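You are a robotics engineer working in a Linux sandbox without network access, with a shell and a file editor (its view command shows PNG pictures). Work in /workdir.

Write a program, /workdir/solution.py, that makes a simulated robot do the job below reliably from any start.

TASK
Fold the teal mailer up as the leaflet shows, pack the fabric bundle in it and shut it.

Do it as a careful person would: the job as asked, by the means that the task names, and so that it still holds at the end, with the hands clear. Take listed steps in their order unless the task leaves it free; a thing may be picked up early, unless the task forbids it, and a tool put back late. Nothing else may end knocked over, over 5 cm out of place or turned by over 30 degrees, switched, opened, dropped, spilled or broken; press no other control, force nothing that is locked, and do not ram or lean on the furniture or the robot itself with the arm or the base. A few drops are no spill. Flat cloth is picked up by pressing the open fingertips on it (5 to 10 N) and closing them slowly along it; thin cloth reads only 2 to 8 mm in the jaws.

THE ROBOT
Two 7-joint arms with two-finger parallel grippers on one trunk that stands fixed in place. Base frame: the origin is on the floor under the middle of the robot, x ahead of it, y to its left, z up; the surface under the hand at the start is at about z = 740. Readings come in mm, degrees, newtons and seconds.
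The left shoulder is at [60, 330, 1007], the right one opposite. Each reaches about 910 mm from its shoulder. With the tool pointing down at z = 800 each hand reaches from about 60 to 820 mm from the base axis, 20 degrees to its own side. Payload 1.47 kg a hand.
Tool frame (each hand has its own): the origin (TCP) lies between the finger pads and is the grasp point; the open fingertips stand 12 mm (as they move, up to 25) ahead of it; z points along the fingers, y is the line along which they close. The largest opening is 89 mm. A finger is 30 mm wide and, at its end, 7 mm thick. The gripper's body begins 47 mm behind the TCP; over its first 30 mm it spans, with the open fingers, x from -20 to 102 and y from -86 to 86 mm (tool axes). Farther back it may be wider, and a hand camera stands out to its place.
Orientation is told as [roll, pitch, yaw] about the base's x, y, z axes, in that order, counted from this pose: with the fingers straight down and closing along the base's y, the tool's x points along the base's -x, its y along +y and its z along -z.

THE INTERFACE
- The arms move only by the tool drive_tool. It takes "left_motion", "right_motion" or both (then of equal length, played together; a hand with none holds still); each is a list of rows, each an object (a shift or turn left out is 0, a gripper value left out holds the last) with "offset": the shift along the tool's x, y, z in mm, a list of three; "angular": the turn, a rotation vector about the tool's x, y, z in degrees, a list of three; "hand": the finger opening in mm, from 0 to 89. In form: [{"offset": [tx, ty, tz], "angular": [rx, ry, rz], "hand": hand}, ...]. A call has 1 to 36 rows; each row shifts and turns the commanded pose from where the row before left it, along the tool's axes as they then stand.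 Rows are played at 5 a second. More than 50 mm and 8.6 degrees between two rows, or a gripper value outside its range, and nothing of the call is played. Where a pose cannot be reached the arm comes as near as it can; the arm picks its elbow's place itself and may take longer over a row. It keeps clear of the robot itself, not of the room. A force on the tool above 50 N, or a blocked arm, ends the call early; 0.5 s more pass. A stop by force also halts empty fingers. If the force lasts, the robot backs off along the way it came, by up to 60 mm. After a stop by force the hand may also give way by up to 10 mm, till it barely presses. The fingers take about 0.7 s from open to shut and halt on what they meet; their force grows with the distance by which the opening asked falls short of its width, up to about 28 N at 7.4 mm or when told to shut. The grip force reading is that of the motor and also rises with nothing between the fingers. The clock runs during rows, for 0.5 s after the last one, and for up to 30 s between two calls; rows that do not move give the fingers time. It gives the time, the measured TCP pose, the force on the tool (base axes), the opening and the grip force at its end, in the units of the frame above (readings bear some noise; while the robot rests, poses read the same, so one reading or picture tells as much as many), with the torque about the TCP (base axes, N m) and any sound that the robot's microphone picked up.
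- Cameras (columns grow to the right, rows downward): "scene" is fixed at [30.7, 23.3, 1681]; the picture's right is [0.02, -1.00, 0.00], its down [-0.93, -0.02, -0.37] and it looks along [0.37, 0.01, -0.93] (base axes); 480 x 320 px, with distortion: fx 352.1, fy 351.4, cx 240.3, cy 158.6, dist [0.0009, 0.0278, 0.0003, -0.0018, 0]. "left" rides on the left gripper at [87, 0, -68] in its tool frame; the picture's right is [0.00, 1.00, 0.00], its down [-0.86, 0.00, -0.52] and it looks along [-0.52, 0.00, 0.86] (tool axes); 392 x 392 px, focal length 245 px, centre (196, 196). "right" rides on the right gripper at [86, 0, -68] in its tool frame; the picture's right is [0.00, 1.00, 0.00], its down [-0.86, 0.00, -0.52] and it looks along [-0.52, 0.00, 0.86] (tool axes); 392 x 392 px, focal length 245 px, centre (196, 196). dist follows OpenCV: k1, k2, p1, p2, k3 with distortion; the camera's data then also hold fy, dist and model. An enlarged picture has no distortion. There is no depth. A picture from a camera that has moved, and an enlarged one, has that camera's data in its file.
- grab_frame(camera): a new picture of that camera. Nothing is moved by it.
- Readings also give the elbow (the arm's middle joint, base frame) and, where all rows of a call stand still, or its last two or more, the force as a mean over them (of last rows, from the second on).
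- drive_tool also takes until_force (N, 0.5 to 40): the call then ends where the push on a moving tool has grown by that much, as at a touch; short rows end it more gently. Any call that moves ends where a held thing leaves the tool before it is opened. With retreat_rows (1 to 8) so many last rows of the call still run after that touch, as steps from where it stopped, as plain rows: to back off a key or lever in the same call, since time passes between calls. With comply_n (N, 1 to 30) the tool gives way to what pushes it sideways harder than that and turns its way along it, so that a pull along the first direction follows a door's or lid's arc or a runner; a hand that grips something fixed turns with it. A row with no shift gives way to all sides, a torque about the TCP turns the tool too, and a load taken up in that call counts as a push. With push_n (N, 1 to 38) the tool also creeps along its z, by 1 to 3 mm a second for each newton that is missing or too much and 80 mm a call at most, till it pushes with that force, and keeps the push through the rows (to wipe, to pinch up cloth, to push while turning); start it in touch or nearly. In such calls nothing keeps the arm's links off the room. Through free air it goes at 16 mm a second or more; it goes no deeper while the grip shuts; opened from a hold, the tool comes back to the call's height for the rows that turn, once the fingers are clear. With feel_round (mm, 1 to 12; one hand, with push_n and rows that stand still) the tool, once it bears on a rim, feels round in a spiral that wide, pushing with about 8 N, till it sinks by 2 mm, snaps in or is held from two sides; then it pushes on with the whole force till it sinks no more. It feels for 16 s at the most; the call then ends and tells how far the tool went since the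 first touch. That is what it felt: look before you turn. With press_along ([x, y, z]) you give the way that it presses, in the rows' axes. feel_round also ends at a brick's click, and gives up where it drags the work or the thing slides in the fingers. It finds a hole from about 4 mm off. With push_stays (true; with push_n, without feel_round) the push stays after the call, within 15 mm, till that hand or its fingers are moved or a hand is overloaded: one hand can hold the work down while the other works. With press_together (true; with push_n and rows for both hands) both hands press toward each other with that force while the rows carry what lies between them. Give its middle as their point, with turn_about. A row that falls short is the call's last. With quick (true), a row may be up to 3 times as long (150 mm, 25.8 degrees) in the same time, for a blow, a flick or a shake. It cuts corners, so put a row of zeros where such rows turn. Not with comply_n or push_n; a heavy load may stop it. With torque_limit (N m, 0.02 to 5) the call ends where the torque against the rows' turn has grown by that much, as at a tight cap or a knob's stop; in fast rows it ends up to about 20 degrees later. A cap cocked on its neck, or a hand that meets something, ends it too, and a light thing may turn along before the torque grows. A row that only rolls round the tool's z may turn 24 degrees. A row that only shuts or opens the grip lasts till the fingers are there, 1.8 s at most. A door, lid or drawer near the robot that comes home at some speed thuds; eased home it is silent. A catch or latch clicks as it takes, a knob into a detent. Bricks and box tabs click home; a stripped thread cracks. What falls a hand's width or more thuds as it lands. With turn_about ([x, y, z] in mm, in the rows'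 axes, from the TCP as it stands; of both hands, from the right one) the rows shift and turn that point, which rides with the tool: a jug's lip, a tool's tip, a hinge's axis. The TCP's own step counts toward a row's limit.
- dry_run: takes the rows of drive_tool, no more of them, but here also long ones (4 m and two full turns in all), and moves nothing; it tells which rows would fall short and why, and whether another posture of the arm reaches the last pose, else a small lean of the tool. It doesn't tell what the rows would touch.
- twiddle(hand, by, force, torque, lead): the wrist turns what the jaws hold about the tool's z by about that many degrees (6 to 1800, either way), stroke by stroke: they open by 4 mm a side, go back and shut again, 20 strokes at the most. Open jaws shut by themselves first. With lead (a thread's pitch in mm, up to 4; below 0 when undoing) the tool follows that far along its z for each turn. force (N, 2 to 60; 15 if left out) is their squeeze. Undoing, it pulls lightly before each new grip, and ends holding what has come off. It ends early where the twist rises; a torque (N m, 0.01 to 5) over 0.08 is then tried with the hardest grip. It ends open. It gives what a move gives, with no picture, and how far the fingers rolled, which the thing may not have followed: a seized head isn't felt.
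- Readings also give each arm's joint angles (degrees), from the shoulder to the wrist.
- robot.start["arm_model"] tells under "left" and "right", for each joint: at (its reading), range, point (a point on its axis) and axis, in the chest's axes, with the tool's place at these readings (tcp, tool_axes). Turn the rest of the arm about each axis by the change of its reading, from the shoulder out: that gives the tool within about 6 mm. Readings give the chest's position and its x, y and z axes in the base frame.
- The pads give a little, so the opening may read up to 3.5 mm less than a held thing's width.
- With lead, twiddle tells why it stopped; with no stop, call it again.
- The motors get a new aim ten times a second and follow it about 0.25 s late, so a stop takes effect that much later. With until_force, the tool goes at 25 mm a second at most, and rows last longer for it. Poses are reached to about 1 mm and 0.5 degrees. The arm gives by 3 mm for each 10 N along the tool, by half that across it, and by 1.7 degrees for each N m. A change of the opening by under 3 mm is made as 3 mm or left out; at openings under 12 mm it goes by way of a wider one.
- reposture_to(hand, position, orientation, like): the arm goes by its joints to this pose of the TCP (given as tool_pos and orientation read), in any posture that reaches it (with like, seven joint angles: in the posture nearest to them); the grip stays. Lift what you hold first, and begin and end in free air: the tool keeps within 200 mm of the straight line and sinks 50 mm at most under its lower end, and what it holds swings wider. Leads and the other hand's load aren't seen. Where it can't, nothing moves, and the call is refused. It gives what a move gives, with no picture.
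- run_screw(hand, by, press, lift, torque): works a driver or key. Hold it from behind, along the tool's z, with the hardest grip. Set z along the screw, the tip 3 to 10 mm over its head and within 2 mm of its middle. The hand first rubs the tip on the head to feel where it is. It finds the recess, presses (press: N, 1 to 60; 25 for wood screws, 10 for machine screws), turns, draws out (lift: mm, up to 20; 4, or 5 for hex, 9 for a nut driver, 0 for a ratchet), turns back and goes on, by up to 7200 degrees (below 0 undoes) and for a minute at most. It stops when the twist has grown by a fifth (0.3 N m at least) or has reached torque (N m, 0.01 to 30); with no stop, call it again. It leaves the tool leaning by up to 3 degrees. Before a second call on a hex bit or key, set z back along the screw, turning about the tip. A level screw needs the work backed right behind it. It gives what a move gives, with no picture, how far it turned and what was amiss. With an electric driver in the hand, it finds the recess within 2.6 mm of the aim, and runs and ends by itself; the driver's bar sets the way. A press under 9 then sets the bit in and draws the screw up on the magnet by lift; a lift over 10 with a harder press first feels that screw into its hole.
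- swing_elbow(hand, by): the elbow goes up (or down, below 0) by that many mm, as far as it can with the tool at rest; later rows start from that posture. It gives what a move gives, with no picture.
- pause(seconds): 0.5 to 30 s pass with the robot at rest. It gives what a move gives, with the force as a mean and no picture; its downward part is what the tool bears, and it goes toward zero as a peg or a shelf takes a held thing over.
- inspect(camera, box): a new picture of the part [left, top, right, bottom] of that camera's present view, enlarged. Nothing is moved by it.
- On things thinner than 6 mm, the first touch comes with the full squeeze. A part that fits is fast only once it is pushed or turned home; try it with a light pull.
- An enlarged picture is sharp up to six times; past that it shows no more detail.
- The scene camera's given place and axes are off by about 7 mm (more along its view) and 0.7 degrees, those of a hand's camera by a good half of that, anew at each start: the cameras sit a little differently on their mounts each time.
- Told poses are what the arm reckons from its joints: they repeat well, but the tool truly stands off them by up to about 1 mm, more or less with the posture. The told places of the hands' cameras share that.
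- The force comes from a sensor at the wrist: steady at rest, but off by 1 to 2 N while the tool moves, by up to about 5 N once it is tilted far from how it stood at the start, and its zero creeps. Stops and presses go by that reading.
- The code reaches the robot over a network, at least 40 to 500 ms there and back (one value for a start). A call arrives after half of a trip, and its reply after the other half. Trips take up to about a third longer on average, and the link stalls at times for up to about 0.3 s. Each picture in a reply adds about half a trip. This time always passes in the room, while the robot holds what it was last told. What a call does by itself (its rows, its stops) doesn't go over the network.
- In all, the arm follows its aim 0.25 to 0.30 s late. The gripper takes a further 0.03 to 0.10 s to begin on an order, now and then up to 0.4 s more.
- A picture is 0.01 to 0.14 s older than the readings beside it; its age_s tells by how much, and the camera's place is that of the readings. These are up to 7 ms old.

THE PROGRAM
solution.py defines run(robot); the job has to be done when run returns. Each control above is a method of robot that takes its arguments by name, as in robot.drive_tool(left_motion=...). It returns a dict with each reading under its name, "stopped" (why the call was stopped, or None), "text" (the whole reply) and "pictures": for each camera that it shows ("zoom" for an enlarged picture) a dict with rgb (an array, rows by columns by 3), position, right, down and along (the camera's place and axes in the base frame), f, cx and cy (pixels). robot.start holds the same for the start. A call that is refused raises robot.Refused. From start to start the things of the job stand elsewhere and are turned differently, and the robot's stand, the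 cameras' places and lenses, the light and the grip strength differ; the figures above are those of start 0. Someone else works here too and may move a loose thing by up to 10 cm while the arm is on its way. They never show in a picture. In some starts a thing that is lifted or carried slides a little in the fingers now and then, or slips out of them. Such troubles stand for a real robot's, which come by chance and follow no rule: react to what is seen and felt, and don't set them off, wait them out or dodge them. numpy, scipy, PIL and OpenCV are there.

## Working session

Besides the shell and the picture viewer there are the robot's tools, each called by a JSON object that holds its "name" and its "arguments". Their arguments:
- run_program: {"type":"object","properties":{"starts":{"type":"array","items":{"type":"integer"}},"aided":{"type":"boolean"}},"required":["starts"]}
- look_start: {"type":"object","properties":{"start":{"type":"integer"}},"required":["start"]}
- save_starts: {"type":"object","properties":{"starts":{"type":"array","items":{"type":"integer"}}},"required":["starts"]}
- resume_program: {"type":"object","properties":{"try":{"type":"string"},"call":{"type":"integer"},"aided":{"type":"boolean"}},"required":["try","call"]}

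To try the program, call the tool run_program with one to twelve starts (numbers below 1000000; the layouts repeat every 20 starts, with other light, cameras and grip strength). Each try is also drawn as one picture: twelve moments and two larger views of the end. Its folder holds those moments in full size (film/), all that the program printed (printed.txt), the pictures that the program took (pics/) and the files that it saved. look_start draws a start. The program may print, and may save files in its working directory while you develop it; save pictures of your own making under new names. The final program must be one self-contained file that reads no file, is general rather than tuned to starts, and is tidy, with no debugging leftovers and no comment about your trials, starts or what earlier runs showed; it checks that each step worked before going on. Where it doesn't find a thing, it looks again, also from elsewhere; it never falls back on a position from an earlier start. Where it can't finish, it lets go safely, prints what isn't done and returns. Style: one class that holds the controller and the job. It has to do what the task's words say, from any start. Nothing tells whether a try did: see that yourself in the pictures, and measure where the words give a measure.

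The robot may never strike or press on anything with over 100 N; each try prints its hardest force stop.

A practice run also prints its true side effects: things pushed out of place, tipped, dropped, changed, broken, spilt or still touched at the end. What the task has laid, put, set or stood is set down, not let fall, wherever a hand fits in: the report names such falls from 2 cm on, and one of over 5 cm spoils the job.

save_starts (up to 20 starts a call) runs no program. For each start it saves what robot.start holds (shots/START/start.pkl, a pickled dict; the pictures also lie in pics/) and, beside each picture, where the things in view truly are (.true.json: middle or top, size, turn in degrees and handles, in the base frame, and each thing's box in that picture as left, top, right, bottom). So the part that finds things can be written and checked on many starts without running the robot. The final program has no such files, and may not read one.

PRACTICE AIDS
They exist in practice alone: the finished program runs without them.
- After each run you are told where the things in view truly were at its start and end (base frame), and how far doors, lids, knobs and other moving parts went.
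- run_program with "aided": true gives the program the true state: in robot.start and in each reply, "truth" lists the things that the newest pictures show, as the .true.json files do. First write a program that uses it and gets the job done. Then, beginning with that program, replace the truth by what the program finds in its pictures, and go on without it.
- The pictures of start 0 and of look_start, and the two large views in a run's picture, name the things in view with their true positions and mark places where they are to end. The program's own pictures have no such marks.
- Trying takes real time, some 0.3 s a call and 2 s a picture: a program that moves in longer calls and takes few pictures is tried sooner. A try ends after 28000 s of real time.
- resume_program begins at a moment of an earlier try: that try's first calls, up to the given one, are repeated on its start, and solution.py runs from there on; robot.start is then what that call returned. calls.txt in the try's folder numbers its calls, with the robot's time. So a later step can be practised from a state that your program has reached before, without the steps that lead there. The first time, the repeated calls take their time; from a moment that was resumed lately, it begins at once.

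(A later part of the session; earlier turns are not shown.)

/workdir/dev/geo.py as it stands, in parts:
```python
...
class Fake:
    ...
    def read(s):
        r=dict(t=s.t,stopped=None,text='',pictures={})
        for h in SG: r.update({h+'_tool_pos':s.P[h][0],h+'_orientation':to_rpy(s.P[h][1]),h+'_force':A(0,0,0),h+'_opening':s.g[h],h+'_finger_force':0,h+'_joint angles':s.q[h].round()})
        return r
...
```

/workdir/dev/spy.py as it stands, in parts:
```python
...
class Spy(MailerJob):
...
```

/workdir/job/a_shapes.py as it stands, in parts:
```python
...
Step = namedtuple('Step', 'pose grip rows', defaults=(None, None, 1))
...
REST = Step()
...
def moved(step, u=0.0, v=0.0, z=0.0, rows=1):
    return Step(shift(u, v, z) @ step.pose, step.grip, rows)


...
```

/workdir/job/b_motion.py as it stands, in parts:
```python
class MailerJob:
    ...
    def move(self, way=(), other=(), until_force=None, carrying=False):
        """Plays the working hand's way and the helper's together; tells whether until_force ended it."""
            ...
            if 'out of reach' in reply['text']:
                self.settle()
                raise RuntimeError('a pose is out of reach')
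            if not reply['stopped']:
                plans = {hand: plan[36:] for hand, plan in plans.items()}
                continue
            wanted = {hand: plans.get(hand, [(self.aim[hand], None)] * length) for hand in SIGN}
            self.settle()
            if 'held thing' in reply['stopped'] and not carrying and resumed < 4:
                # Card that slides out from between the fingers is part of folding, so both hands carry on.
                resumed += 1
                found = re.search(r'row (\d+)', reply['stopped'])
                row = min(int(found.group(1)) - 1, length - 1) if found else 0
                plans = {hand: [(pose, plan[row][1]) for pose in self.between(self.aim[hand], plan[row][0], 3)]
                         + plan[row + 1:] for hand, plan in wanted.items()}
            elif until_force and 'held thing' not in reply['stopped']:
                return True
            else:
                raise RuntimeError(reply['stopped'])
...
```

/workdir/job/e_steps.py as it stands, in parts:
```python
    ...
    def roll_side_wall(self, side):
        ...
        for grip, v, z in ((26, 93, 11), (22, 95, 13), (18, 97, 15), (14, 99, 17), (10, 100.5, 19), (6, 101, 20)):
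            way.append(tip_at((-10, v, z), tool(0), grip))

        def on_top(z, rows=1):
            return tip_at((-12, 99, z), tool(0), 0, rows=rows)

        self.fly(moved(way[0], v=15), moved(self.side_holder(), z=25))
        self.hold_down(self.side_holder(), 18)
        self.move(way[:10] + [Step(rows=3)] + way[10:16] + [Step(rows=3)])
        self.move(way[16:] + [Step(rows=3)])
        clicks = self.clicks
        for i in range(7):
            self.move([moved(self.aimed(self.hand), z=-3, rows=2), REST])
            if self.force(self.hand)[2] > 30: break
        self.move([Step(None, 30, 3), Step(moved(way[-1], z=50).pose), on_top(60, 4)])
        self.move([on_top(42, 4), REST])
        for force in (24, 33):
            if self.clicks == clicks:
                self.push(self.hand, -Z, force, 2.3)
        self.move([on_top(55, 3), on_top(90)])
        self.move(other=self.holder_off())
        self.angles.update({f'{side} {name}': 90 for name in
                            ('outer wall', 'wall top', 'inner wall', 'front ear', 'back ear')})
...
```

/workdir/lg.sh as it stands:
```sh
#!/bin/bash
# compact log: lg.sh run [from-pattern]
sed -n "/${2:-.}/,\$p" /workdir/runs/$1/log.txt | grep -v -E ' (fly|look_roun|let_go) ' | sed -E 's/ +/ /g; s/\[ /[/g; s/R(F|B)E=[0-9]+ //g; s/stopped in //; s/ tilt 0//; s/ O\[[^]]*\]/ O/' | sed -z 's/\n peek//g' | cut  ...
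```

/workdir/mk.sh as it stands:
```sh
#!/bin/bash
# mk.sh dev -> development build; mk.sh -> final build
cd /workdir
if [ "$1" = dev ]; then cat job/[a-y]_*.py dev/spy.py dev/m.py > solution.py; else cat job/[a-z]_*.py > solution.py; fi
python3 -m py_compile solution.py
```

```bash
cd /workdir && W=200 ./lg.sh 059_start2 | tail -48; echo; W=200 ./lg.sh 058_start2 | tail -30
```

```text
 204 roll_side H[-20. 131.4 74. ]F[0.9 0.4 0.7]g54 OF[0.2 -1.2 16.2]g0 FW=86 BW=85 LFE=89 LOW=85 LWT=18 LIW=8 [-0.7 3.4 0.8]
 208 roll_side H[-18.6 118.7 72.9]F[1. 0.7 0.3]g54 OF[0.4 -1.3 16. ]g0 FW=86 BW=85 LFE=90 LOW=90 LWT=22 LIW=10 [-0.7 3.4 0.8]
 212 roll_side H[-18.9 105.7 70. ]F[-0.2 0.8 1.5]g54 OF[0.6 -0.9 15.8]g0 FW=86 BW=85 LFE=90 LOW=90 LWT=32 LIW=16 [-0.7 3.4 0.8]
 216 roll_side H[-16.7 89.3 65.6]F[0.3 1.1 1.5]g44 OF[0.7 -0.9 15.9]g0 FW=86 BW=85 LFE=90 LOW=90 LWT=44 LIW=17 [-0.7 3.4 0.8]
 220 roll_side H[-17.1 86.3 58. ]F[0. -0.9 2.9]g51 OF[0.7 -0.9 15.9]g0 FW=86 BW=85 LFE=90 LOW=90 LWT=54 LIW=17 [-0.7 3.4 0.8]
 224 roll_side H[-17.1 86.8 57.8]F[0.4 -0.8 2.5]g51 OF[0.6 -1.2 16.4]g0 FW=86 BW=85 LFE=90 LOW=90 LWT=54 LIW=17 [-0.7 3.4 0.8]
 228 roll_side H[-17.3 85.5 51.2]F[1.6 1.9 3.5]g55 OF[0.4 -1.3 16.3]g0 FW=86 BW=85 LFE=90 LOW=90 LWT=62 LIW=17 [-0.7 3.4 0.8]
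 232 roll_side H[-17.7 84.8 43.7]F[1.3 6.3 6.3]g56 OF[0.4 -1.5 16.6]g0 FW=86 BW=85 LFE=94 LOW=91 LWT=72 LIW=17 [-0.7 3.4 0.8]
 236 roll_side H[-16.8 83.7 37.1]F[0.1 4.7 4.7]g55 OF[0.4 -1.6 16.7]g0 FW=86 BW=85 LFE=94 LOW=91 LWT=83 LIW=16 [-0.7 3.2 0.8]
 STOP row 1 (left hand): the held thing left the tool; the commanded pose is now the measured one
 241 roll_side H[-15.2 83.6 30.7]F[-1.9 3.2 2.1]g53 OF[-2.8 -2.7 18.4]g0 FW=86 BW=85 LFE=90 LOW=90 LWT=93 LIW=16 [-0.9 3.2 1. ]
 245 roll_side H[-12.7 84.6 26.2]F[-1.8 2. 2.6]g48 OF[-1.2 -2.6 18.4]g0 FW=86 BW=86 LFE=91 LOW=90 LWT=96 LIW=20 [-0.7 3.2 0.8]
 STOP row 1 (left hand): the held thing left the tool; the commanded pose is now the measured one
 250 roll_side H[-10.9 86.1 22.3]F[-0.5 2.5 3.5]g44 OF[-1.4 -2.8 18.6]g0 FW=86 BW=86 LFE=90 LOW=90 LWT=98 LIW=27 [-0.7 2.8 0.9]
 254 roll_side H[-10.9 86.1 22.3]F[-0.3 2.5 3.5]g44 OF[-1. -2.7 18.1]g0 FW=86 BW=86 LFE=90 LOW=90 LWT=98 LIW=27 [-0.7 2.6 0.8]
 258 roll_side H[-9.7 88.9 17.5]F[-2. 4.6 5.5]g37 OF[-0.6 -3. 17.1]g0 FW=86 BW=86 LFE=90 LOW=90 LWT=98 LIW=38 [-0.7 2.6 0.8]
 262 roll_side H[-9.4 91. 14.3]F[0.7 4.7 6.7]g32 OF[-1.1 -2.8 18.2]g0 FW=86 BW=86 LFE=90 LOW=90 LWT=98 LIW=46 [-0.7 2.6 0.8]
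 266 roll_side H[-9.4 93.5 12.6]F[1.1 1.8 4.2]g28 OF[-1.1 -2.8 18.1]g0 FW=86 BW=86 LFE=90 LOW=90 LWT=98 LIW=53 [-0.7 2.6 0.8]
 270 roll_side H[-9.2 95.3 12.5]F[1.8 1.6 1.2]g24 OF[-1.2 -2.8 18.2]g0 FW=86 BW=86 LFE=90 LOW=90 LWT=98 LIW=58 [-0.7 2.6 0.8]
 274 roll_side H[-9.9 96.5 13.6]F[1.9 -0.5 -3.8]g23 OF[-1.6 -3. 18.8]g0 FW=86 BW=86 LFE=89 LOW=89 LWT=96 LIW=63 [-0.7 3. 0.9]
 278 roll_side H[-9.7 99.1 15.8]F[2.1 0.3 -4.4]g18 OF[-1.5 -3.1 19.2]g0 FW=86 BW=86 LFE=89 LOW=89 LWT=81 LIW=85 [-0.7 3. 0.9]
 282 roll_side H[-10.1 101.2 16.8]F[2.3 1.4 -4.7]g13 OF[-1.9 -2.8 19.1]g0 FW=86 BW=86 LFE=89 LOW=89 LWT=71 LIW=102 [-0.9 3. 1.1]
 286 roll_side H[-10.2 102.9 17.5]F[2.2 3. -4.8]g10 OF[-1.6 -2.9 18.9]g0 FW=86 BW=86 LFE=90 LOW=90 LWT=71 LIW=109 [-0.9 3. 1.1]
 290 roll_side H[-10.2 102.9 17.4]F[2.1 3.1 -4.7]g10 OF[-1.6 -2.9 19. ]g0 FW=86 BW=86 LFE=90 LOW=90 LWT=71 LIW=109 [-0.9 3. 1.1]
 294 roll_side H[-9.9 102.7 16.7]F[0. 4.6 0.7]g10 OF[-1.4 -2.9 18.2]g0 FW=86 BW=86 LFE=90 LOW=90 LWT=71 LIW=109 [-0.7 3. 0.9]
 298 roll_side H[-9.9 102.6 16.7]F[0.2 4.8 0.9]g10 OF[-1.5 -2.8 18.4]g0 FW=86 BW=86 LFE=90 LOW=90 LWT=71 LIW=109 [-0.7 2.8 0.9]
 302 roll_side H[-9.8 102.5 16.7]F[-2.9 7.2 8.9]g10 OF[-1.2 -2.9 18.2]g0 FW=86 BW=86 LFE=90 LOW=90 LWT=72 LIW=108 [-0.7 2.8 0.9]
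 306 roll_side H[-9.7 102.4 16.7]F[-2.3 6.9 8.4]g10 OF[-1.3 -3. 18.3]g0 FW=86 BW=86 LFE=90 LOW=90 LWT=72 LIW=108 [-0.7 2.6 0.8]
 !! heard: click, click
 310 roll_side H[-9.5 102.5 15.6]F[-2.2 8.5 12.4]g10 OF[-1.3 -3.1 18.5]g0 FW=86 BW=86 LFE=90 LOW=90 LWT=80 LIW=101 [-0.7 2.6 0.8]
 314 roll_side H[-9.3 102.4 15.6]F[-2.2 8.4 12.4]g10 OF[-1.3 -3.1 18.5]g0 FW=87 BW=87 LFE=90 LOW=90 LWT=80 LIW=101 [-0.7 2.6 0.8]
 318 roll_side H[-8.9 102.3 13.4]F[-2.4 8. 13.8]g9 OF[-1.2 -3.2 18.3]g0 FW=88 BW=88 LFE=90 LOW=90 LWT=80 LIW=101 [-0.7 2.4 0.8]
 322 roll_side H[-8.8 102.3 13.1]F[-1.7 7.7 13.3]g10 OF[-1.1 -3.2 18.4]g0 FW=88 BW=88 LFE=90 LOW=90 LWT=80 LIW=101 [-0.7 2.4 0.8]
 326 roll_side H[-8.2 102.2 10.8]F[-1.2 8.3 13.9]g9 OF[-1.3 -3.3 18.6]g0 FW=88 BW=88 LFE=90 LOW=90 LWT=80 LIW=101 [-0.7 2.4 0.8]
 330 roll_side H[-8.1 102.1 10.3]F[-0.8 8. 13.5]g10 OF[-1.3 -3.4 18.5]g0 FW=88 BW=88 LFE=90 LOW=90 LWT=80 LIW=101 [-0.7 2.4 0.8]
 334 roll_side H[-8. 102.1 7.9]F[-0.8 8.2 14.1]g9 OF[-1.1 -3.4 18.5]g0 FW=88 BW=88 LFE=90 LOW=90 LWT=80 LIW=101 [-0.7 2.4 0.8]
 338 roll_side H[-8. 102.1 7.4]F[-0.4 8.3 13.4]g10 OF[-1.3 -3.6 18.5]g0 FW=88 BW=88 LFE=90 LOW=90 LWT=80 LIW=101 [-0.7 2.4 0.8]
 342 roll_side H[-7.2 102. 4.3]F[-0.6 8.6 13.8]g9 OF[-1. -3.9 18.7]g0 FW=88 BW=88 LFE=90 LOW=90 LWT=80 LIW=101 [-0.7 2.4 0.8]
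 346 roll_side H[-7.2 102. 3.9]F[-0.3 8.4 13.1]g9 OF[-1.1 -3.7 18.7]g0 FW=88 BW=88 LFE=90 LOW=90 LWT=80 LIW=101 [-0.7 2.4 0.8]
 350 roll_side H[-7.4 102. 4. ]F[0.6 -0.6 0.5]g30 OF[-1.4 -3.7 18.8]g0 FW=88 BW=88 LFE=89 LOW=90 LWT=80 LIW=99 [-0.7 2.4 0.8]
 354 roll_side H[-10.1 101.2 69.9]F[0.7 -0.4 0.3]g30 OF[-1.1 -3.7 19. ]g0 FW=88 BW=88 LFE=89 LOW=90 LWT=80 LIW=99 [-0.7 2.4 0.8]
 358 roll_side H[-11.4 98.4 60.1]F[0.4 -0.5 0.5]g0 OF[-1.4 -3.3 18.8]g0 FW=88 BW=88 LFE=89 LOW=90 LWT=80 LIW=99 [-0.7 2.4 0.8]
 362 roll_side H[-11.8 97.8 49. ]F[-4.6 2.6 17.6]g0 OF[-0.8 -3.4 18.1]g0 FW=88 BW=88 LFE=90 LOW=91 LWT=90 LIW=90 [-0.7 2.4 0.8]
 366 roll_side H[-11.7 97.7 48.9]F[-4.6 2.7 17.5]g0 OF[-0.8 -3.4 18.4]g0 FW=88 BW=88 LFE=90 LOW=91 LWT=90 LIW=90 [-0.5 2.4 0.6]
 370 roll_side H[-11.9 98.9 54.9]F[0.7 -0.3 0.4]g0 OF[-1.2 -3.6 18.6]g0 FW=88 BW=88 LFE=89 LOW=89 LWT=89 LIW=90 [-0.5 2.4 0.6]
 374 roll_side H[-11.7 98.7 89.9]F[0.4 -0.5 0.5]g0 OF[-1.1 -3.3 18.7]g0 FW=88 BW=88 LFE=89 LOW=89 LWT=89 LIW=90 [-0.5 2.4 0.6]
 378 roll_side H[-11.8 98.6 89.6]F[0.5 -0.7 0.6]g0 OF[0. -0.7 0.1]g8 FW=88 BW=88 LFE=89 LOW=89 LWT=89 LIW=90 [-0.7 2.4 0.8]
#1 call 385 t527 roll the left wall in: place [366.3 -0. -0.1] err [0.3 -1. -0.1] match 0.90 FW=88 BW=88 LOW=89 LWT=89 LIW=90 RFE=81(-3) ROW=0(-3) RIW=0(+3)

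 181 hold_down H[-20.8 210.5 47.7]F[0.6 -0.6 0.5]g54 OF[-1.3 -2.6 13.7]g0
 182 nudge H[-20.8 210.5 47.7]F[0.6 -0.4 0.5]g54 OF[-1.8 -1.6 17.2]g0
 STOP row 17 (right hand): the force on the tool passed its limit at 50 N (the readings are from after the stop); t
 183 roll_side H[-16.8 87.1 42.3]F[1.9 -1. 1.6]g52 OF[-1.5 0.3 1.7]g0 FW=86 BW=84 LFE=89 LBE=89 LOW=89 LWT=79 LIW=15 [0.1 0.8 1.1]
```

```bash
cd /workdir && python3 - <<'E'
import re
p='job/e_steps.py'; s=open(p).read()
old=s[s.index("        self.move(way[:10] + [Step(rows=3)] + way[10:16]"):s.index("        self.move([Step(None, 30, 3), Step(moved(way[-1], z=50).pose), on_top(60, 4)])")]
new='''        clicks = self.clicks
        self.move(way[:10] + [Step(rows=2)] + [step._replace(rows=2) for step in way[10:]] + [Step(rows=3)])
        self.move([moved(way[-1], z=-14, rows=8), REST])
'''
s=s.replace(old,new); open(p,'w').write(s)
p='job/b_motion.py'; s=open(p).read()
s=s.replace('''            if 'held thing' in reply['stopped'] and not carrying and resumed < 4:
                # Card that slides out from between the fingers is part of folding, so both hands carry on.
''','''            slid_out = 'held thing' in reply['stopped'] and not carrying
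            jolted = f'({self.helper} hand)' in reply['stopped'] and not other and not until_force
            if (slid_out or jolted) and resumed < 5:
                # Card that slides out of the jaws or snaps down under the holder is part of folding, so carry on.
''')
open(p,'w').write(s)
E
cat > dev/m.py <<'E'
def run(robot):
    Spy.TRUST=True
    Spy(robot).run()
E
./mk.sh dev
```

```text
(no output)
```

{"name": "run_program", "arguments": {"starts": [1,2,7,12,15], "aided": true}}

```text
start 1: the program ran to its end; ended at 821 s after 313 calls; force stops 0; side effects: none; picture: runs/060_start1/film.png
truly, at the start (base frame, mm): teal mailer middle [352.0, 102.0, 741.0], turned -91.0 degrees; fabric bundle middle [412.0, -163.0, 755.0], turned 81.0 degrees; teal mailer inside top [356.0, 102.0, 743.0], turned -91.0 degrees; teal mailer right inner wall middle [348.0, -78.0, 741.0], turned to 0.0 degrees (shut 90.0, open 0.0); teal mailer right back ear middle [425.0, -23.0, 741.0], turned to 0.0 degrees (shut 90.0, open 0.0); teal mailer right wall top middle [348.0, -52.0, 741.0], turned to 0.0 degrees (shut 90.0, open 0.0); teal mailer right lid wing middle [504.0, -11.0, 741.0], turned to 0.0 degrees (shut 90.0, open 0.0); teal mailer right outer wall middle [349.0, -25.0, 741.0], turned to 0.0 degrees (shut 90.0, open 0.0); teal mailer left back ear middle [432.0, 223.0, 741.0], turned to 0.0 degrees (shut 90.0, open 0.0); teal mailer right front ear middle [273.0, -19.0, 741.0], turned to -0.0 degrees (shut 90.0, open 0.0); teal mailer back wall middle [430.0, 100.0, 741.0], turned to -0.0 degrees (shut 90.0, open 0.0); teal mailer left outer wall middle [355.0, 229.0, 741.0], turned to 0.0 degrees (shut 90.0, open 0.0); teal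 mailer left lid wing middle [510.0, 207.0, 741.0], turned to 0.0 degrees (shut 90.0, open 0.0); teal mailer left wall top middle [356.0, 256.0, 741.0], turned to 0.0 degrees (shut 90.0, open 0.0); teal mailer lid middle [506.0, 98.0, 741.0], turned to -0.0 degrees (shut 90.0, open 0.0); teal mailer left inner wall middle [357.0, 282.0, 741.0], turned to 0.0 degrees (shut 90.0, open 0.0)
truly, at the end (base frame, mm): teal mailer left wall top middle [369.0, 99.0, 789.0], turned to 85.8 degrees (shut 90.0, open 0.0); teal mailer left lid wing middle [368.0, 92.0, 769.0], turned to 88.6 degrees (shut 90.0, open 0.0); teal mailer right wall top middle [372.0, -101.0, 789.0], turned to 88.7 degrees (shut 90.0, open 0.0); teal mailer left outer wall middle [369.0, 103.0, 765.0], turned to 89.4 degrees (shut 90.0, open 0.0); teal mailer left inner wall middle [369.0, 96.0, 766.0], turned to 93.3 degrees (shut 90.0, open 0.0); teal mailer lid middle [370.0, -1.0, 786.0], turned to 90.9 degrees (shut 90.0, open 0.0); teal mailer right lid wing middle [371.0, -93.0, 769.0], turned to 88.8 degrees (shut 90.0, open 0.0); teal mailer right outer wall middle [372.0, -104.0, 765.0], turned to 89.4 degrees (shut 90.0, open 0.0); teal mailer right inner wall middle [372.0, -97.0, 766.0], turned to 90.4 degrees (shut 90.0, open 0.0); teal mailer back wall middle [424.0, 0.0, 765.0], turned to 91.6 degrees (shut 90.0, open 0.0); teal mailer front wall middle [316.0, -2.0, 765.0], turned to 88.9 degrees (shut 90.0, open 0.0); leaflet middle [703.0, 189.0, 873.0], turned -83.0 degrees
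truly, parts that move: teal mailer right inner wall turns from 90 (shut) to 0 (open) degrees: 0 at the start, 0 to 110.3 on the way, 90.4 at the end; teal mailer right back ear turns from 90 (shut) to 0 (open) degrees: 0 at the start, -64.3 to 120.9 on the way, 89.5 at the end; teal mailer right wall top turns from 90 (shut) to 0 (open) degrees: 0 at the start, -0.4 to 90.2 on the way, 88.7 at the end; teal mailer right lid wing turns from 90 (shut) to 0 (open) degrees: 0 at the start, 0 to 88.9 on the way, 88.8 at the end; teal mailer right outer wall turns from 90 (shut) to 0 (open) degrees: 0 at the start, -0.6 to 90.6 on the way, 89.4 at the end; teal mailer left back ear turns from 90 (shut) to 0 (open) degrees: 0 at the start, -64.3 to 120.4 on the way, 89.4 at the end; teal mailer right front ear turns from 90 (shut) to 0 (open) degrees: -0 at the start, -67.4 to 151.3 on the way, 89.4 at the end; teal mailer back wall turns from 90 (shut) to 0 (open) degrees: -0 at the start, -0 to 159.6 on the way, 91.6 at the end
The mailer is folded, packed and shut.

start 2: the program ran to its end; ended at 819 s after 329 calls; force stops 1, the hardest at 50 N; side effects: none; picture: runs/060_start2/film.png
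truly, at the start (base frame, mm): teal mailer middle [419.0, 33.0, 741.0], turned 11.0 degrees; fabric bundle middle [565.0, -135.0, 755.0], turned -44.0 degrees; teal mailer inside top [418.0, 37.0, 743.0], turned 11.0 degrees; teal mailer back wall middle [404.0, 109.0, 741.0], turned to -0.0 degrees (shut 90.0, open 0.0); teal mailer lid middle [389.0, 184.0, 741.0], turned to -0.0 degrees (shut 90.0, open 0.0); teal mailer right back ear middle [525.0, 132.0, 741.0], turned to 0.0 degrees (shut 90.0, open 0.0); teal mailer right lid wing middle [495.0, 207.0, 741.0], turned to 0.0 degrees (shut 90.0, open 0.0); teal mailer right outer wall middle [543.0, 58.0, 741.0], turned to 0.0 degrees (shut 90.0, open 0.0); teal mailer right wall top middle [570.0, 64.0, 741.0], turned to 0.0 degrees (shut 90.0, open 0.0); teal mailer tuck flap middle [375.0, 255.0, 741.0], turned to -0.0 degrees (shut 90.0, open 0.0); teal mailer right inner wall middle [596.0, 69.0, 741.0], turned to 0.0 degrees (shut 90.0, open 0.0); teal mailer left lid wing middle [282.0, 164.0, 741.0], turned to 0.0 degrees (shut 90.0, open 0.0); teal mailer left back ear middle [283.0, 84.0, 741.0], turned to 0.0 degrees (shut 90.0, open 0.0); teal mailer front wall middle [434.0, -42.0, 741.0], turned to 0.0 degrees (shut 90.0, open 0.0); teal mailer right front ear middle [555.0, -17.0, 741.0], turned to -0.0 degrees (shut 90.0, open 0.0); teal mailer left outer wall middle [294.0, 8.0, 741.0], turned to -0.0 degrees (shut 90.0, open 0.0)
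truly, at the end (base frame, mm): teal mailer inside top [371.0, -11.0, 743.0], turned -90.0 degrees; teal mailer left wall top middle [367.0, 89.0, 789.0], turned to 85.3 degrees (shut 90.0, open 0.0); teal mailer left lid wing middle [366.0, 81.0, 769.0], turned to 88.6 degrees (shut 90.0, open 0.0); teal mailer right wall top middle [368.0, -111.0, 789.0], turned to 88.6 degrees (shut 90.0, open 0.0); teal mailer left inner wall middle [367.0, 85.0, 766.0], turned to 93.8 degrees (shut 90.0, open 0.0); teal mailer left outer wall middle [367.0, 92.0, 765.0], turned to 89.4 degrees (shut 90.0, open 0.0); teal mailer lid middle [367.0, -11.0, 786.0], turned to 90.9 degrees (shut 90.0, open 0.0); teal mailer right lid wing middle [367.0, -103.0, 769.0], turned to 89.4 degrees (shut 90.0, open 0.0); teal mailer right outer wall middle [368.0, -115.0, 765.0], turned to 89.4 degrees (shut 90.0, open 0.0); teal mailer right inner wall middle [368.0, -107.0, 766.0], turned to 90.5 degrees (shut 90.0, open 0.0); teal mailer back wall middle [420.0, -11.0, 765.0], turned to 91.6 degrees (shut 90.0, open 0.0); teal mailer front wall middle [313.0, -11.0, 765.0], turned to 88.9 degrees (shut 90.0, open 0.0); teal mailer tuck flap middle [316.0, -12.0, 764.0], turned to 88.6 degrees (shut 90.0, open 0.0); leaflet middle [815.0, 88.0, 873.0], turned -91.0 degrees
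truly, parts that move: teal mailer back wall turns from 90 (shut) to 0 (open) degrees: -0 at the start, -0 to 158.9 on the way, 91.6 at the end; teal mailer lid turns from 90 (shut) to 0 (open) degrees: -0 at the start, -18.9 to 90.9 on the way, 90.9 at the end; teal mailer right back ear turns from 90 (shut) to 0 (open) degrees: 0 at the start, -61.6 to 117.6 on the way, 89.4 at the end; teal mailer right lid wing turns from 90 (shut) to 0 (open) degrees: 0 at the start, 0 to 89.5 on the way, 89.4 at the end; teal mailer right outer wall turns from 90 (shut) to 0 (open) degrees: 0 at the start, -0.7 to 90.6 on the way, 89.4 at the end; teal mailer right wall top turns from 90 (shut) to 0 (open) degrees: 0 at the start, -0.4 to 90.1 on the way, 88.6 at the end; teal mailer tuck flap turns from 90 (shut) to 0 (open) degrees: -0 at the start, -0 to 117 on the way, 88.6 at the end; teal mailer right inner wall turns from 90 (shut) to 0 (open) degrees: 0 at the start, 0 to 110 on the way, 90.5 at the end
The mailer is folded, packed and shut.

start 7: the program ran to its end; ended at 96 s after 59 calls; force stops 0; side effects: none; picture: runs/060_start7/film.png
truly, at the start (base frame, mm): teal mailer middle [320.0, 79.0, 741.0], turned -83.0 degrees; fabric bundle middle [471.0, -246.0, 755.0], turned -4.0 degrees; teal mailer inside top [324.0, 80.0, 743.0], turned -83.0 degrees; teal mailer left lid wing middle [461.0, 206.0, 741.0], turned to 0.0 degrees (shut 90.0, open 0.0); teal mailer left back ear middle [381.0, 211.0, 741.0], turned to 0.0 degrees (shut 90.0, open 0.0); teal mailer lid middle [472.0, 98.0, 741.0], turned to -0.0 degrees (shut 90.0, open 0.0); teal mailer tuck flap middle [544.0, 107.0, 741.0], turned to -0.0 degrees (shut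 90.0, open 0.0); leaflet middle [734.0, 186.0, 873.0], turned -72.0 degrees; teal mailer back wall middle [397.0, 89.0, 741.0], turned to -0.0 degrees (shut 90.0, open 0.0); teal mailer right lid wing middle [488.0, -9.0, 741.0], turned to 0.0 degrees (shut 90.0, open 0.0); teal mailer right back ear middle [411.0, -33.0, 741.0], turned to 0.0 degrees (shut 90.0, open 0.0); teal mailer left outer wall middle [304.0, 205.0, 741.0], turned to 0.0 degrees (shut 90.0, open 0.0); teal mailer left wall top middle [301.0, 232.0, 741.0], turned to 0.0 degrees (shut 90.0, open 0.0); teal mailer left inner wall middle [298.0, 258.0, 741.0], turned to 0.0 degrees (shut 90.0, open 0.0); teal mailer right inner wall middle [343.0, -99.0, 741.0], turned to 0.0 degrees (shut 90.0, open 0.0); teal mailer right wall top middle [339.0, -73.0, 741.0], turned to 0.0 degrees (shut 90.0, open 0.0)
truly, at the end (base frame, mm): teal mailer middle [351.0, 1.0, 742.0], turned -89.0 degrees; fabric bundle middle [520.0, -256.0, 755.0], turned -4.0 degrees; teal mailer inside top [355.0, 1.0, 743.0], turned -89.0 degrees; teal mailer left back ear middle [426.0, 125.0, 742.0], turned to 0.0 degrees (shut 90.0, open 0.0); teal mailer right back ear middle [429.0, -122.0, 742.0], turned to 0.0 degrees (shut 90.0, open 0.0); teal mailer left lid wing middle [505.0, 111.0, 742.0], turned to 0.1 degrees (shut 90.0, open 0.0); teal mailer right lid wing middle [507.0, -106.0, 742.0], turned to 0.0 degrees (shut 90.0, open 0.0); teal mailer right outer wall middle [352.0, -126.0, 742.0], turned to -0.0 degrees (shut 90.0, open 0.0); teal mailer left outer wall middle [350.0, 128.0, 742.0], turned to -0.0 degrees (shut 90.0, open 0.0); teal mailer right wall top middle [353.0, -153.0, 742.0], turned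 to 0.1 degrees (shut 90.0, open 0.0); teal mailer left wall top middle [350.0, 155.0, 742.0], turned to 0.0 degrees (shut 90.0, open 0.0); teal mailer right inner wall middle [353.0, -179.0, 742.0], turned to 0.0 degrees (shut 90.0, open 0.0); teal mailer left inner wall middle [349.0, 181.0, 742.0], turned to 0.0 degrees (shut 90.0, open 0.0); teal mailer back wall middle [429.0, 2.0, 742.0], turned to -0.0 degrees (shut 90.0, open 0.0); teal mailer lid middle [505.0, 2.0, 742.0], turned to 0.0 degrees (shut 90.0, open 0.0); teal mailer tuck flap middle [577.0, 3.0, 742.0], turned to 0.0 degrees (shut 90.0, open 0.0)
truly, parts that move: teal mailer left lid wing turns from 90 (shut) to 0 (open) degrees: 0 at the start, 0 to 0.1 on the way, 0.1 at the end; teal mailer left back ear turns from 90 (shut) to 0 (open) degrees: 0 at the start, 0 to 0 on the way, 0 at the end; teal mailer lid turns from 90 (shut) to 0 (open) degrees: -0 at the start, -0 to -0 on the way, 0 at the end; teal mailer tuck flap turns from 90 (shut) to 0 (open) degrees: -0 at the start, -0 to -0 on the way, 0 at the end; teal mailer back wall turns from 90 (shut) to 0 (open) degrees: -0 at the start, -0 to -0 on the way, -0 at the end; teal mailer right lid wing turns from 90 (shut) to 0 (open) degrees: 0 at the start, 0 to 0 on the way, 0 at the end; teal mailer right back ear turns from 90 (shut) to 0 (open) degrees: 0 at the start, 0 to 0 on the way, 0 at the end; teal mailer left outer wall turns from 90 (shut) to 0 (open) degrees: 0 at the start, 0 to 0 on the way, -0 at the end
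Not done: lay the blank in front of the robot, and all that follows it (three tries did not do it).

start 12: the program ran to its end; ended at 870 s after 333 calls; force stops 2, the hardest at 50 N; side effects: none; picture: runs/060_start12/film.png
truly, at the start (base frame, mm): teal mailer middle [353.0, 68.0, 741.0], turned -62.0 degrees; fabric bundle middle [438.0, -305.0, 755.0], turned -49.0 degrees; teal mailer inside top [356.0, 70.0, 743.0], turned -62.0 degrees; teal mailer lid middle [488.0, 139.0, 741.0], turned to -0.0 degrees (shut 90.0, open 0.0); teal mailer back wall middle [421.0, 104.0, 741.0], turned to -0.0 degrees (shut 90.0, open 0.0); teal mailer left lid wing middle [439.0, 236.0, 741.0], turned to 0.0 degrees (shut 90.0, open 0.0); teal mailer left back ear middle [363.0, 212.0, 741.0], turned to 0.0 degrees (shut 90.0, open 0.0); teal mailer tuck flap middle [553.0, 173.0, 741.0], turned to -0.0 degrees (shut 90.0, open 0.0); teal mailer left outer wall middle [294.0, 180.0, 741.0], turned to 0.0 degrees (shut 90.0, open 0.0); teal mailer left wall top middle [281.0, 204.0, 741.0], turned to 0.0 degrees (shut 90.0, open 0.0); teal mailer right lid wing middle [540.0, 44.0, 741.0], turned to 0.0 degrees (shut 90.0, open 0.0); teal mailer left inner wall middle [269.0, 227.0, 741.0], turned to 0.0 degrees (shut 90.0, open 0.0); teal mailer right back ear middle [477.0, -6.0, 741.0], turned to 0.0 degrees (shut 90.0, open 0.0); teal mailer front wall middle [284.0, 32.0, 741.0], turned to 0.0 degrees (shut 90.0, open 0.0); teal mailer left front ear middle [228.0, 142.0, 741.0], turned to -0.0 degrees (shut 90.0, open 0.0); teal mailer right inner wall middle [436.0, -92.0, 741.0], turned to 0.0 degrees (shut 90.0, open 0.0)
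truly, at the end (base frame, mm): teal mailer inside top [374.0, -3.0, 743.0], turned -90.0 degrees; teal mailer left wall top middle [369.0, 97.0, 789.0], turned to 87.4 degrees (shut 90.0, open 0.0); teal mailer left lid wing middle [368.0, 89.0, 769.0], turned to 88.6 degrees (shut 90.0, open 0.0); teal mailer right wall top middle [370.0, -103.0, 789.0], turned to 88.4 degrees (shut 90.0, open 0.0); teal mailer left outer wall middle [369.0, 100.0, 765.0], turned to 89.4 degrees (shut 90.0, open 0.0); teal mailer left inner wall middle [369.0, 93.0, 766.0], turned to 91.7 degrees (shut 90.0, open 0.0); teal mailer lid middle [370.0, -3.0, 786.0], turned to 90.9 degrees (shut 90.0, open 0.0); teal mailer right lid wing middle [370.0, -96.0, 769.0], turned to 88.6 degrees (shut 90.0, open 0.0); teal mailer right outer wall middle [370.0, -107.0, 765.0], turned to 89.4 degrees (shut 90.0, open 0.0); teal mailer right inner wall middle [370.0, -100.0, 766.0], turned to 90.7 degrees (shut 90.0, open 0.0); teal mailer back wall middle [423.0, -3.0, 765.0], turned to 91.6 degrees (shut 90.0, open 0.0); teal mailer front wall middle [315.0, -4.0, 765.0], turned to 88.9 degrees (shut 90.0, open 0.0); teal mailer tuck flap middle [318.0, -4.0, 764.0], turned to 88.5 degrees (shut 90.0, open 0.0); leaflet middle [770.0, 72.0, 873.0], turned -79.0 degrees
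truly, parts that move: teal mailer lid turns from 90 (shut) to 0 (open) degrees: -0 at the start, -19.5 to 90.9 on the way, 90.9 at the end; teal mailer back wall turns from 90 (shut) to 0 (open) degrees: -0 at the start, -0 to 159.6 on the way, 91.6 at the end; teal mailer left lid wing turns from 90 (shut) to 0 (open) degrees: 0 at the start, 0 to 88.6 on the way, 88.6 at the end; teal mailer left back ear turns from 90 (shut) to 0 (open) degrees: 0 at the start, -64.3 to 121.5 on the way, 89.4 at the end; teal mailer tuck flap turns from 90 (shut) to 0 (open) degrees: -0 at the start, -0 to 112 on the way, 88.5 at the end; teal mailer left outer wall turns from 90 (shut) to 0 (open) degrees: 0 at the start, 0 to 90.6 on the way, 89.4 at the end; teal mailer left wall top turns from 90 (shut) to 0 (open) degrees: 0 at the start, 0 to 87.9 on the way, 87.4 at the end; teal mailer right lid wing turns from 90 (shut) to 0 (open) degrees: 0 at the start, 0 to 88.6 on the way, 88.6 at the end
Trouble while trying to raise the left wall: stopped in row 7 (left hand): the force on the tool passed its limit at 50 N (the readings are from after the stop); the commanded pose is now the measured one
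Trouble while trying to fold the left wing: stopped in row 6 (right hand): the force on the tool passed its limit at 50 N (the readings are from after the stop); the commanded pose is now the measured one
The mailer is folded, packed and shut.

start 15: the program ran to its end; ended at 181 s after 75 calls; force stops 3, the hardest at 51 N; side effects: none; picture: runs/060_start15/film.png
truly, at the start (base frame, mm): teal mailer middle [398.0, 80.0, 741.0], turned -92.0 degrees; fabric bundle middle [529.0, -235.0, 755.0], turned 160.0 degrees; teal mailer inside top [402.0, 80.0, 743.0], turned -92.0 degrees; teal mailer left outer wall middle [402.0, 207.0, 741.0], turned to 0.0 degrees (shut 90.0, open 0.0); teal mailer left back ear middle [478.0, 201.0, 741.0], turned to 0.0 degrees (shut 90.0, open 0.0); teal mailer left wall top middle [403.0, 234.0, 741.0], turned to 0.0 degrees (shut 90.0, open 0.0); teal mailer left inner wall middle [403.0, 260.0, 741.0], turned to 0.0 degrees (shut 90.0, open 0.0); teal mailer left front ear middle [325.0, 206.0, 741.0], turned to -0.0 degrees (shut 90.0, open 0.0); teal mailer back wall middle [475.0, 78.0, 741.0], turned to -0.0 degrees (shut 90.0, open 0.0); teal mailer right inner wall middle [392.0, -100.0, 741.0], turned to 0.0 degrees (shut 90.0, open 0.0); teal mailer left lid wing middle [556.0, 184.0, 741.0], turned to 0.0 degrees (shut 90.0, open 0.0); teal mailer right wall top middle [393.0, -74.0, 741.0], turned to 0.0 degrees (shut 90.0, open 0.0); teal mailer front wall middle [320.0, 83.0, 741.0], turned to 0.0 degrees (shut 90.0, open 0.0); teal mailer right back ear middle [470.0, -45.0, 741.0], turned to 0.0 degrees (shut 90.0, open 0.0); teal mailer right outer wall middle [394.0, -47.0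, 741.0], turned to 0.0 degrees (shut 90.0, open 0.0); teal mailer lid middle [551.0, 75.0, 741.0], turned to -0.0 degrees (shut 90.0, open 0.0)
truly, at the end (base frame, mm): teal mailer middle [367.0, 3.0, 744.0], turned -91.0 degrees; fabric bundle middle [529.0, -235.0, 755.0], turned 160.0 degrees; teal mailer inside top [371.0, 3.0, 746.0], turned -91.0 degrees; teal mailer left front ear middle [297.0, 128.0, 761.0], turned to 0.0 degrees (shut 90.0, open 0.0); teal mailer right lid wing middle [519.0, -108.0, 755.0], turned to 0.1 degrees (shut 90.0, open 0.0); teal mailer right back ear middle [441.0, -121.0, 744.0], turned to 0.1 degrees (shut 90.0, open 0.0); teal mailer left outer wall middle [368.0, 130.0, 745.0], turned to 0.8 degrees (shut 90.0, open 0.0); teal mailer left wall top middle [369.0, 157.0, 745.0], turned to -0.0 degrees (shut 90.0, open 0.0); teal mailer left inner wall middle [369.0, 184.0, 745.0], turned to -0.0 degrees (shut 90.0, open 0.0); teal mailer front wall middle [294.0, 4.0, 762.0], turned to 35.0 degrees (shut 90.0, open 0.0); teal mailer right outer wall middle [365.0, -124.0, 745.0], turned to 0.8 degrees (shut 90.0, open 0.0); teal mailer right wall top middle [364.0, -150.0, 745.0], turned to -0.0 degrees (shut 90.0, open 0.0); teal mailer lid middle [519.0, 1.0, 754.0], turned to 0.3 degrees (shut 90.0, open 0.0); teal mailer right inner wall middle [364.0, -177.0, 745.0], turned to 0.1 degrees (shut 90.0, open 0.0); teal mailer back wall middle [444.0, 2.0, 744.0], turned to 10.3 degrees (shut 90.0, open 0.0); teal mailer left back ear middle [444.0, 125.0, 744.0], turned to 0.1 degrees (shut 90.0, open 0.0)
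truly, parts that move: teal mailer left outer wall turns from 90 (shut) to 0 (open) degrees: 0 at the start, 0 to 1.4 on the way, 0.8 at the end; teal mailer left back ear turns from 90 (shut) to 0 (open) degrees: 0 at the start, 0 to 0.1 on the way, 0.1 at the end; teal mailer left wall top turns from 90 (shut) to 0 (open) degrees: 0 at the start, 0 to 0 on the way, -0 at the end; teal mailer left inner wall turns from 90 (shut) to 0 (open) degrees: 0 at the start, 0 to 0 on the way, -0 at the end; teal mailer left front ear turns from 90 (shut) to 0 (open) degrees: -0 at the start, -0 to -0 on the way, 0 at the end; teal mailer back wall turns from 90 (shut) to 0 (open) degrees: -0 at the start, -0 to 31.2 on the way, 10.3 at the end; teal mailer right inner wall turns from 90 (shut) to 0 (open) degrees: 0 at the start, 0 to 0.1 on the way, 0.1 at the end; teal mailer left lid wing turns from 90 (shut) to 0 (open) degrees: 0 at the start, 0 to 0.1 on the way, 0.1 at the end
Trouble while trying to crease the front wall: stopped in row 5 (left hand): the force on the tool passed its limit at 50 N (the readings are from after the stop); the commanded pose is now the measured one
Trouble while trying to crease the front wall: stopped in row 11 (left hand): the force on the tool passed its limit at 50 N (the readings are from after the stop); the commanded pose is now the measured one
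Trouble while trying to crease the front wall: stopped in row 5 (left hand): the force on the tool passed its limit at 51 N (the readings are from after the stop); the commanded pose is now the measured one
Not done: crease the front wall, and all that follows it (three tries did not do it).
```

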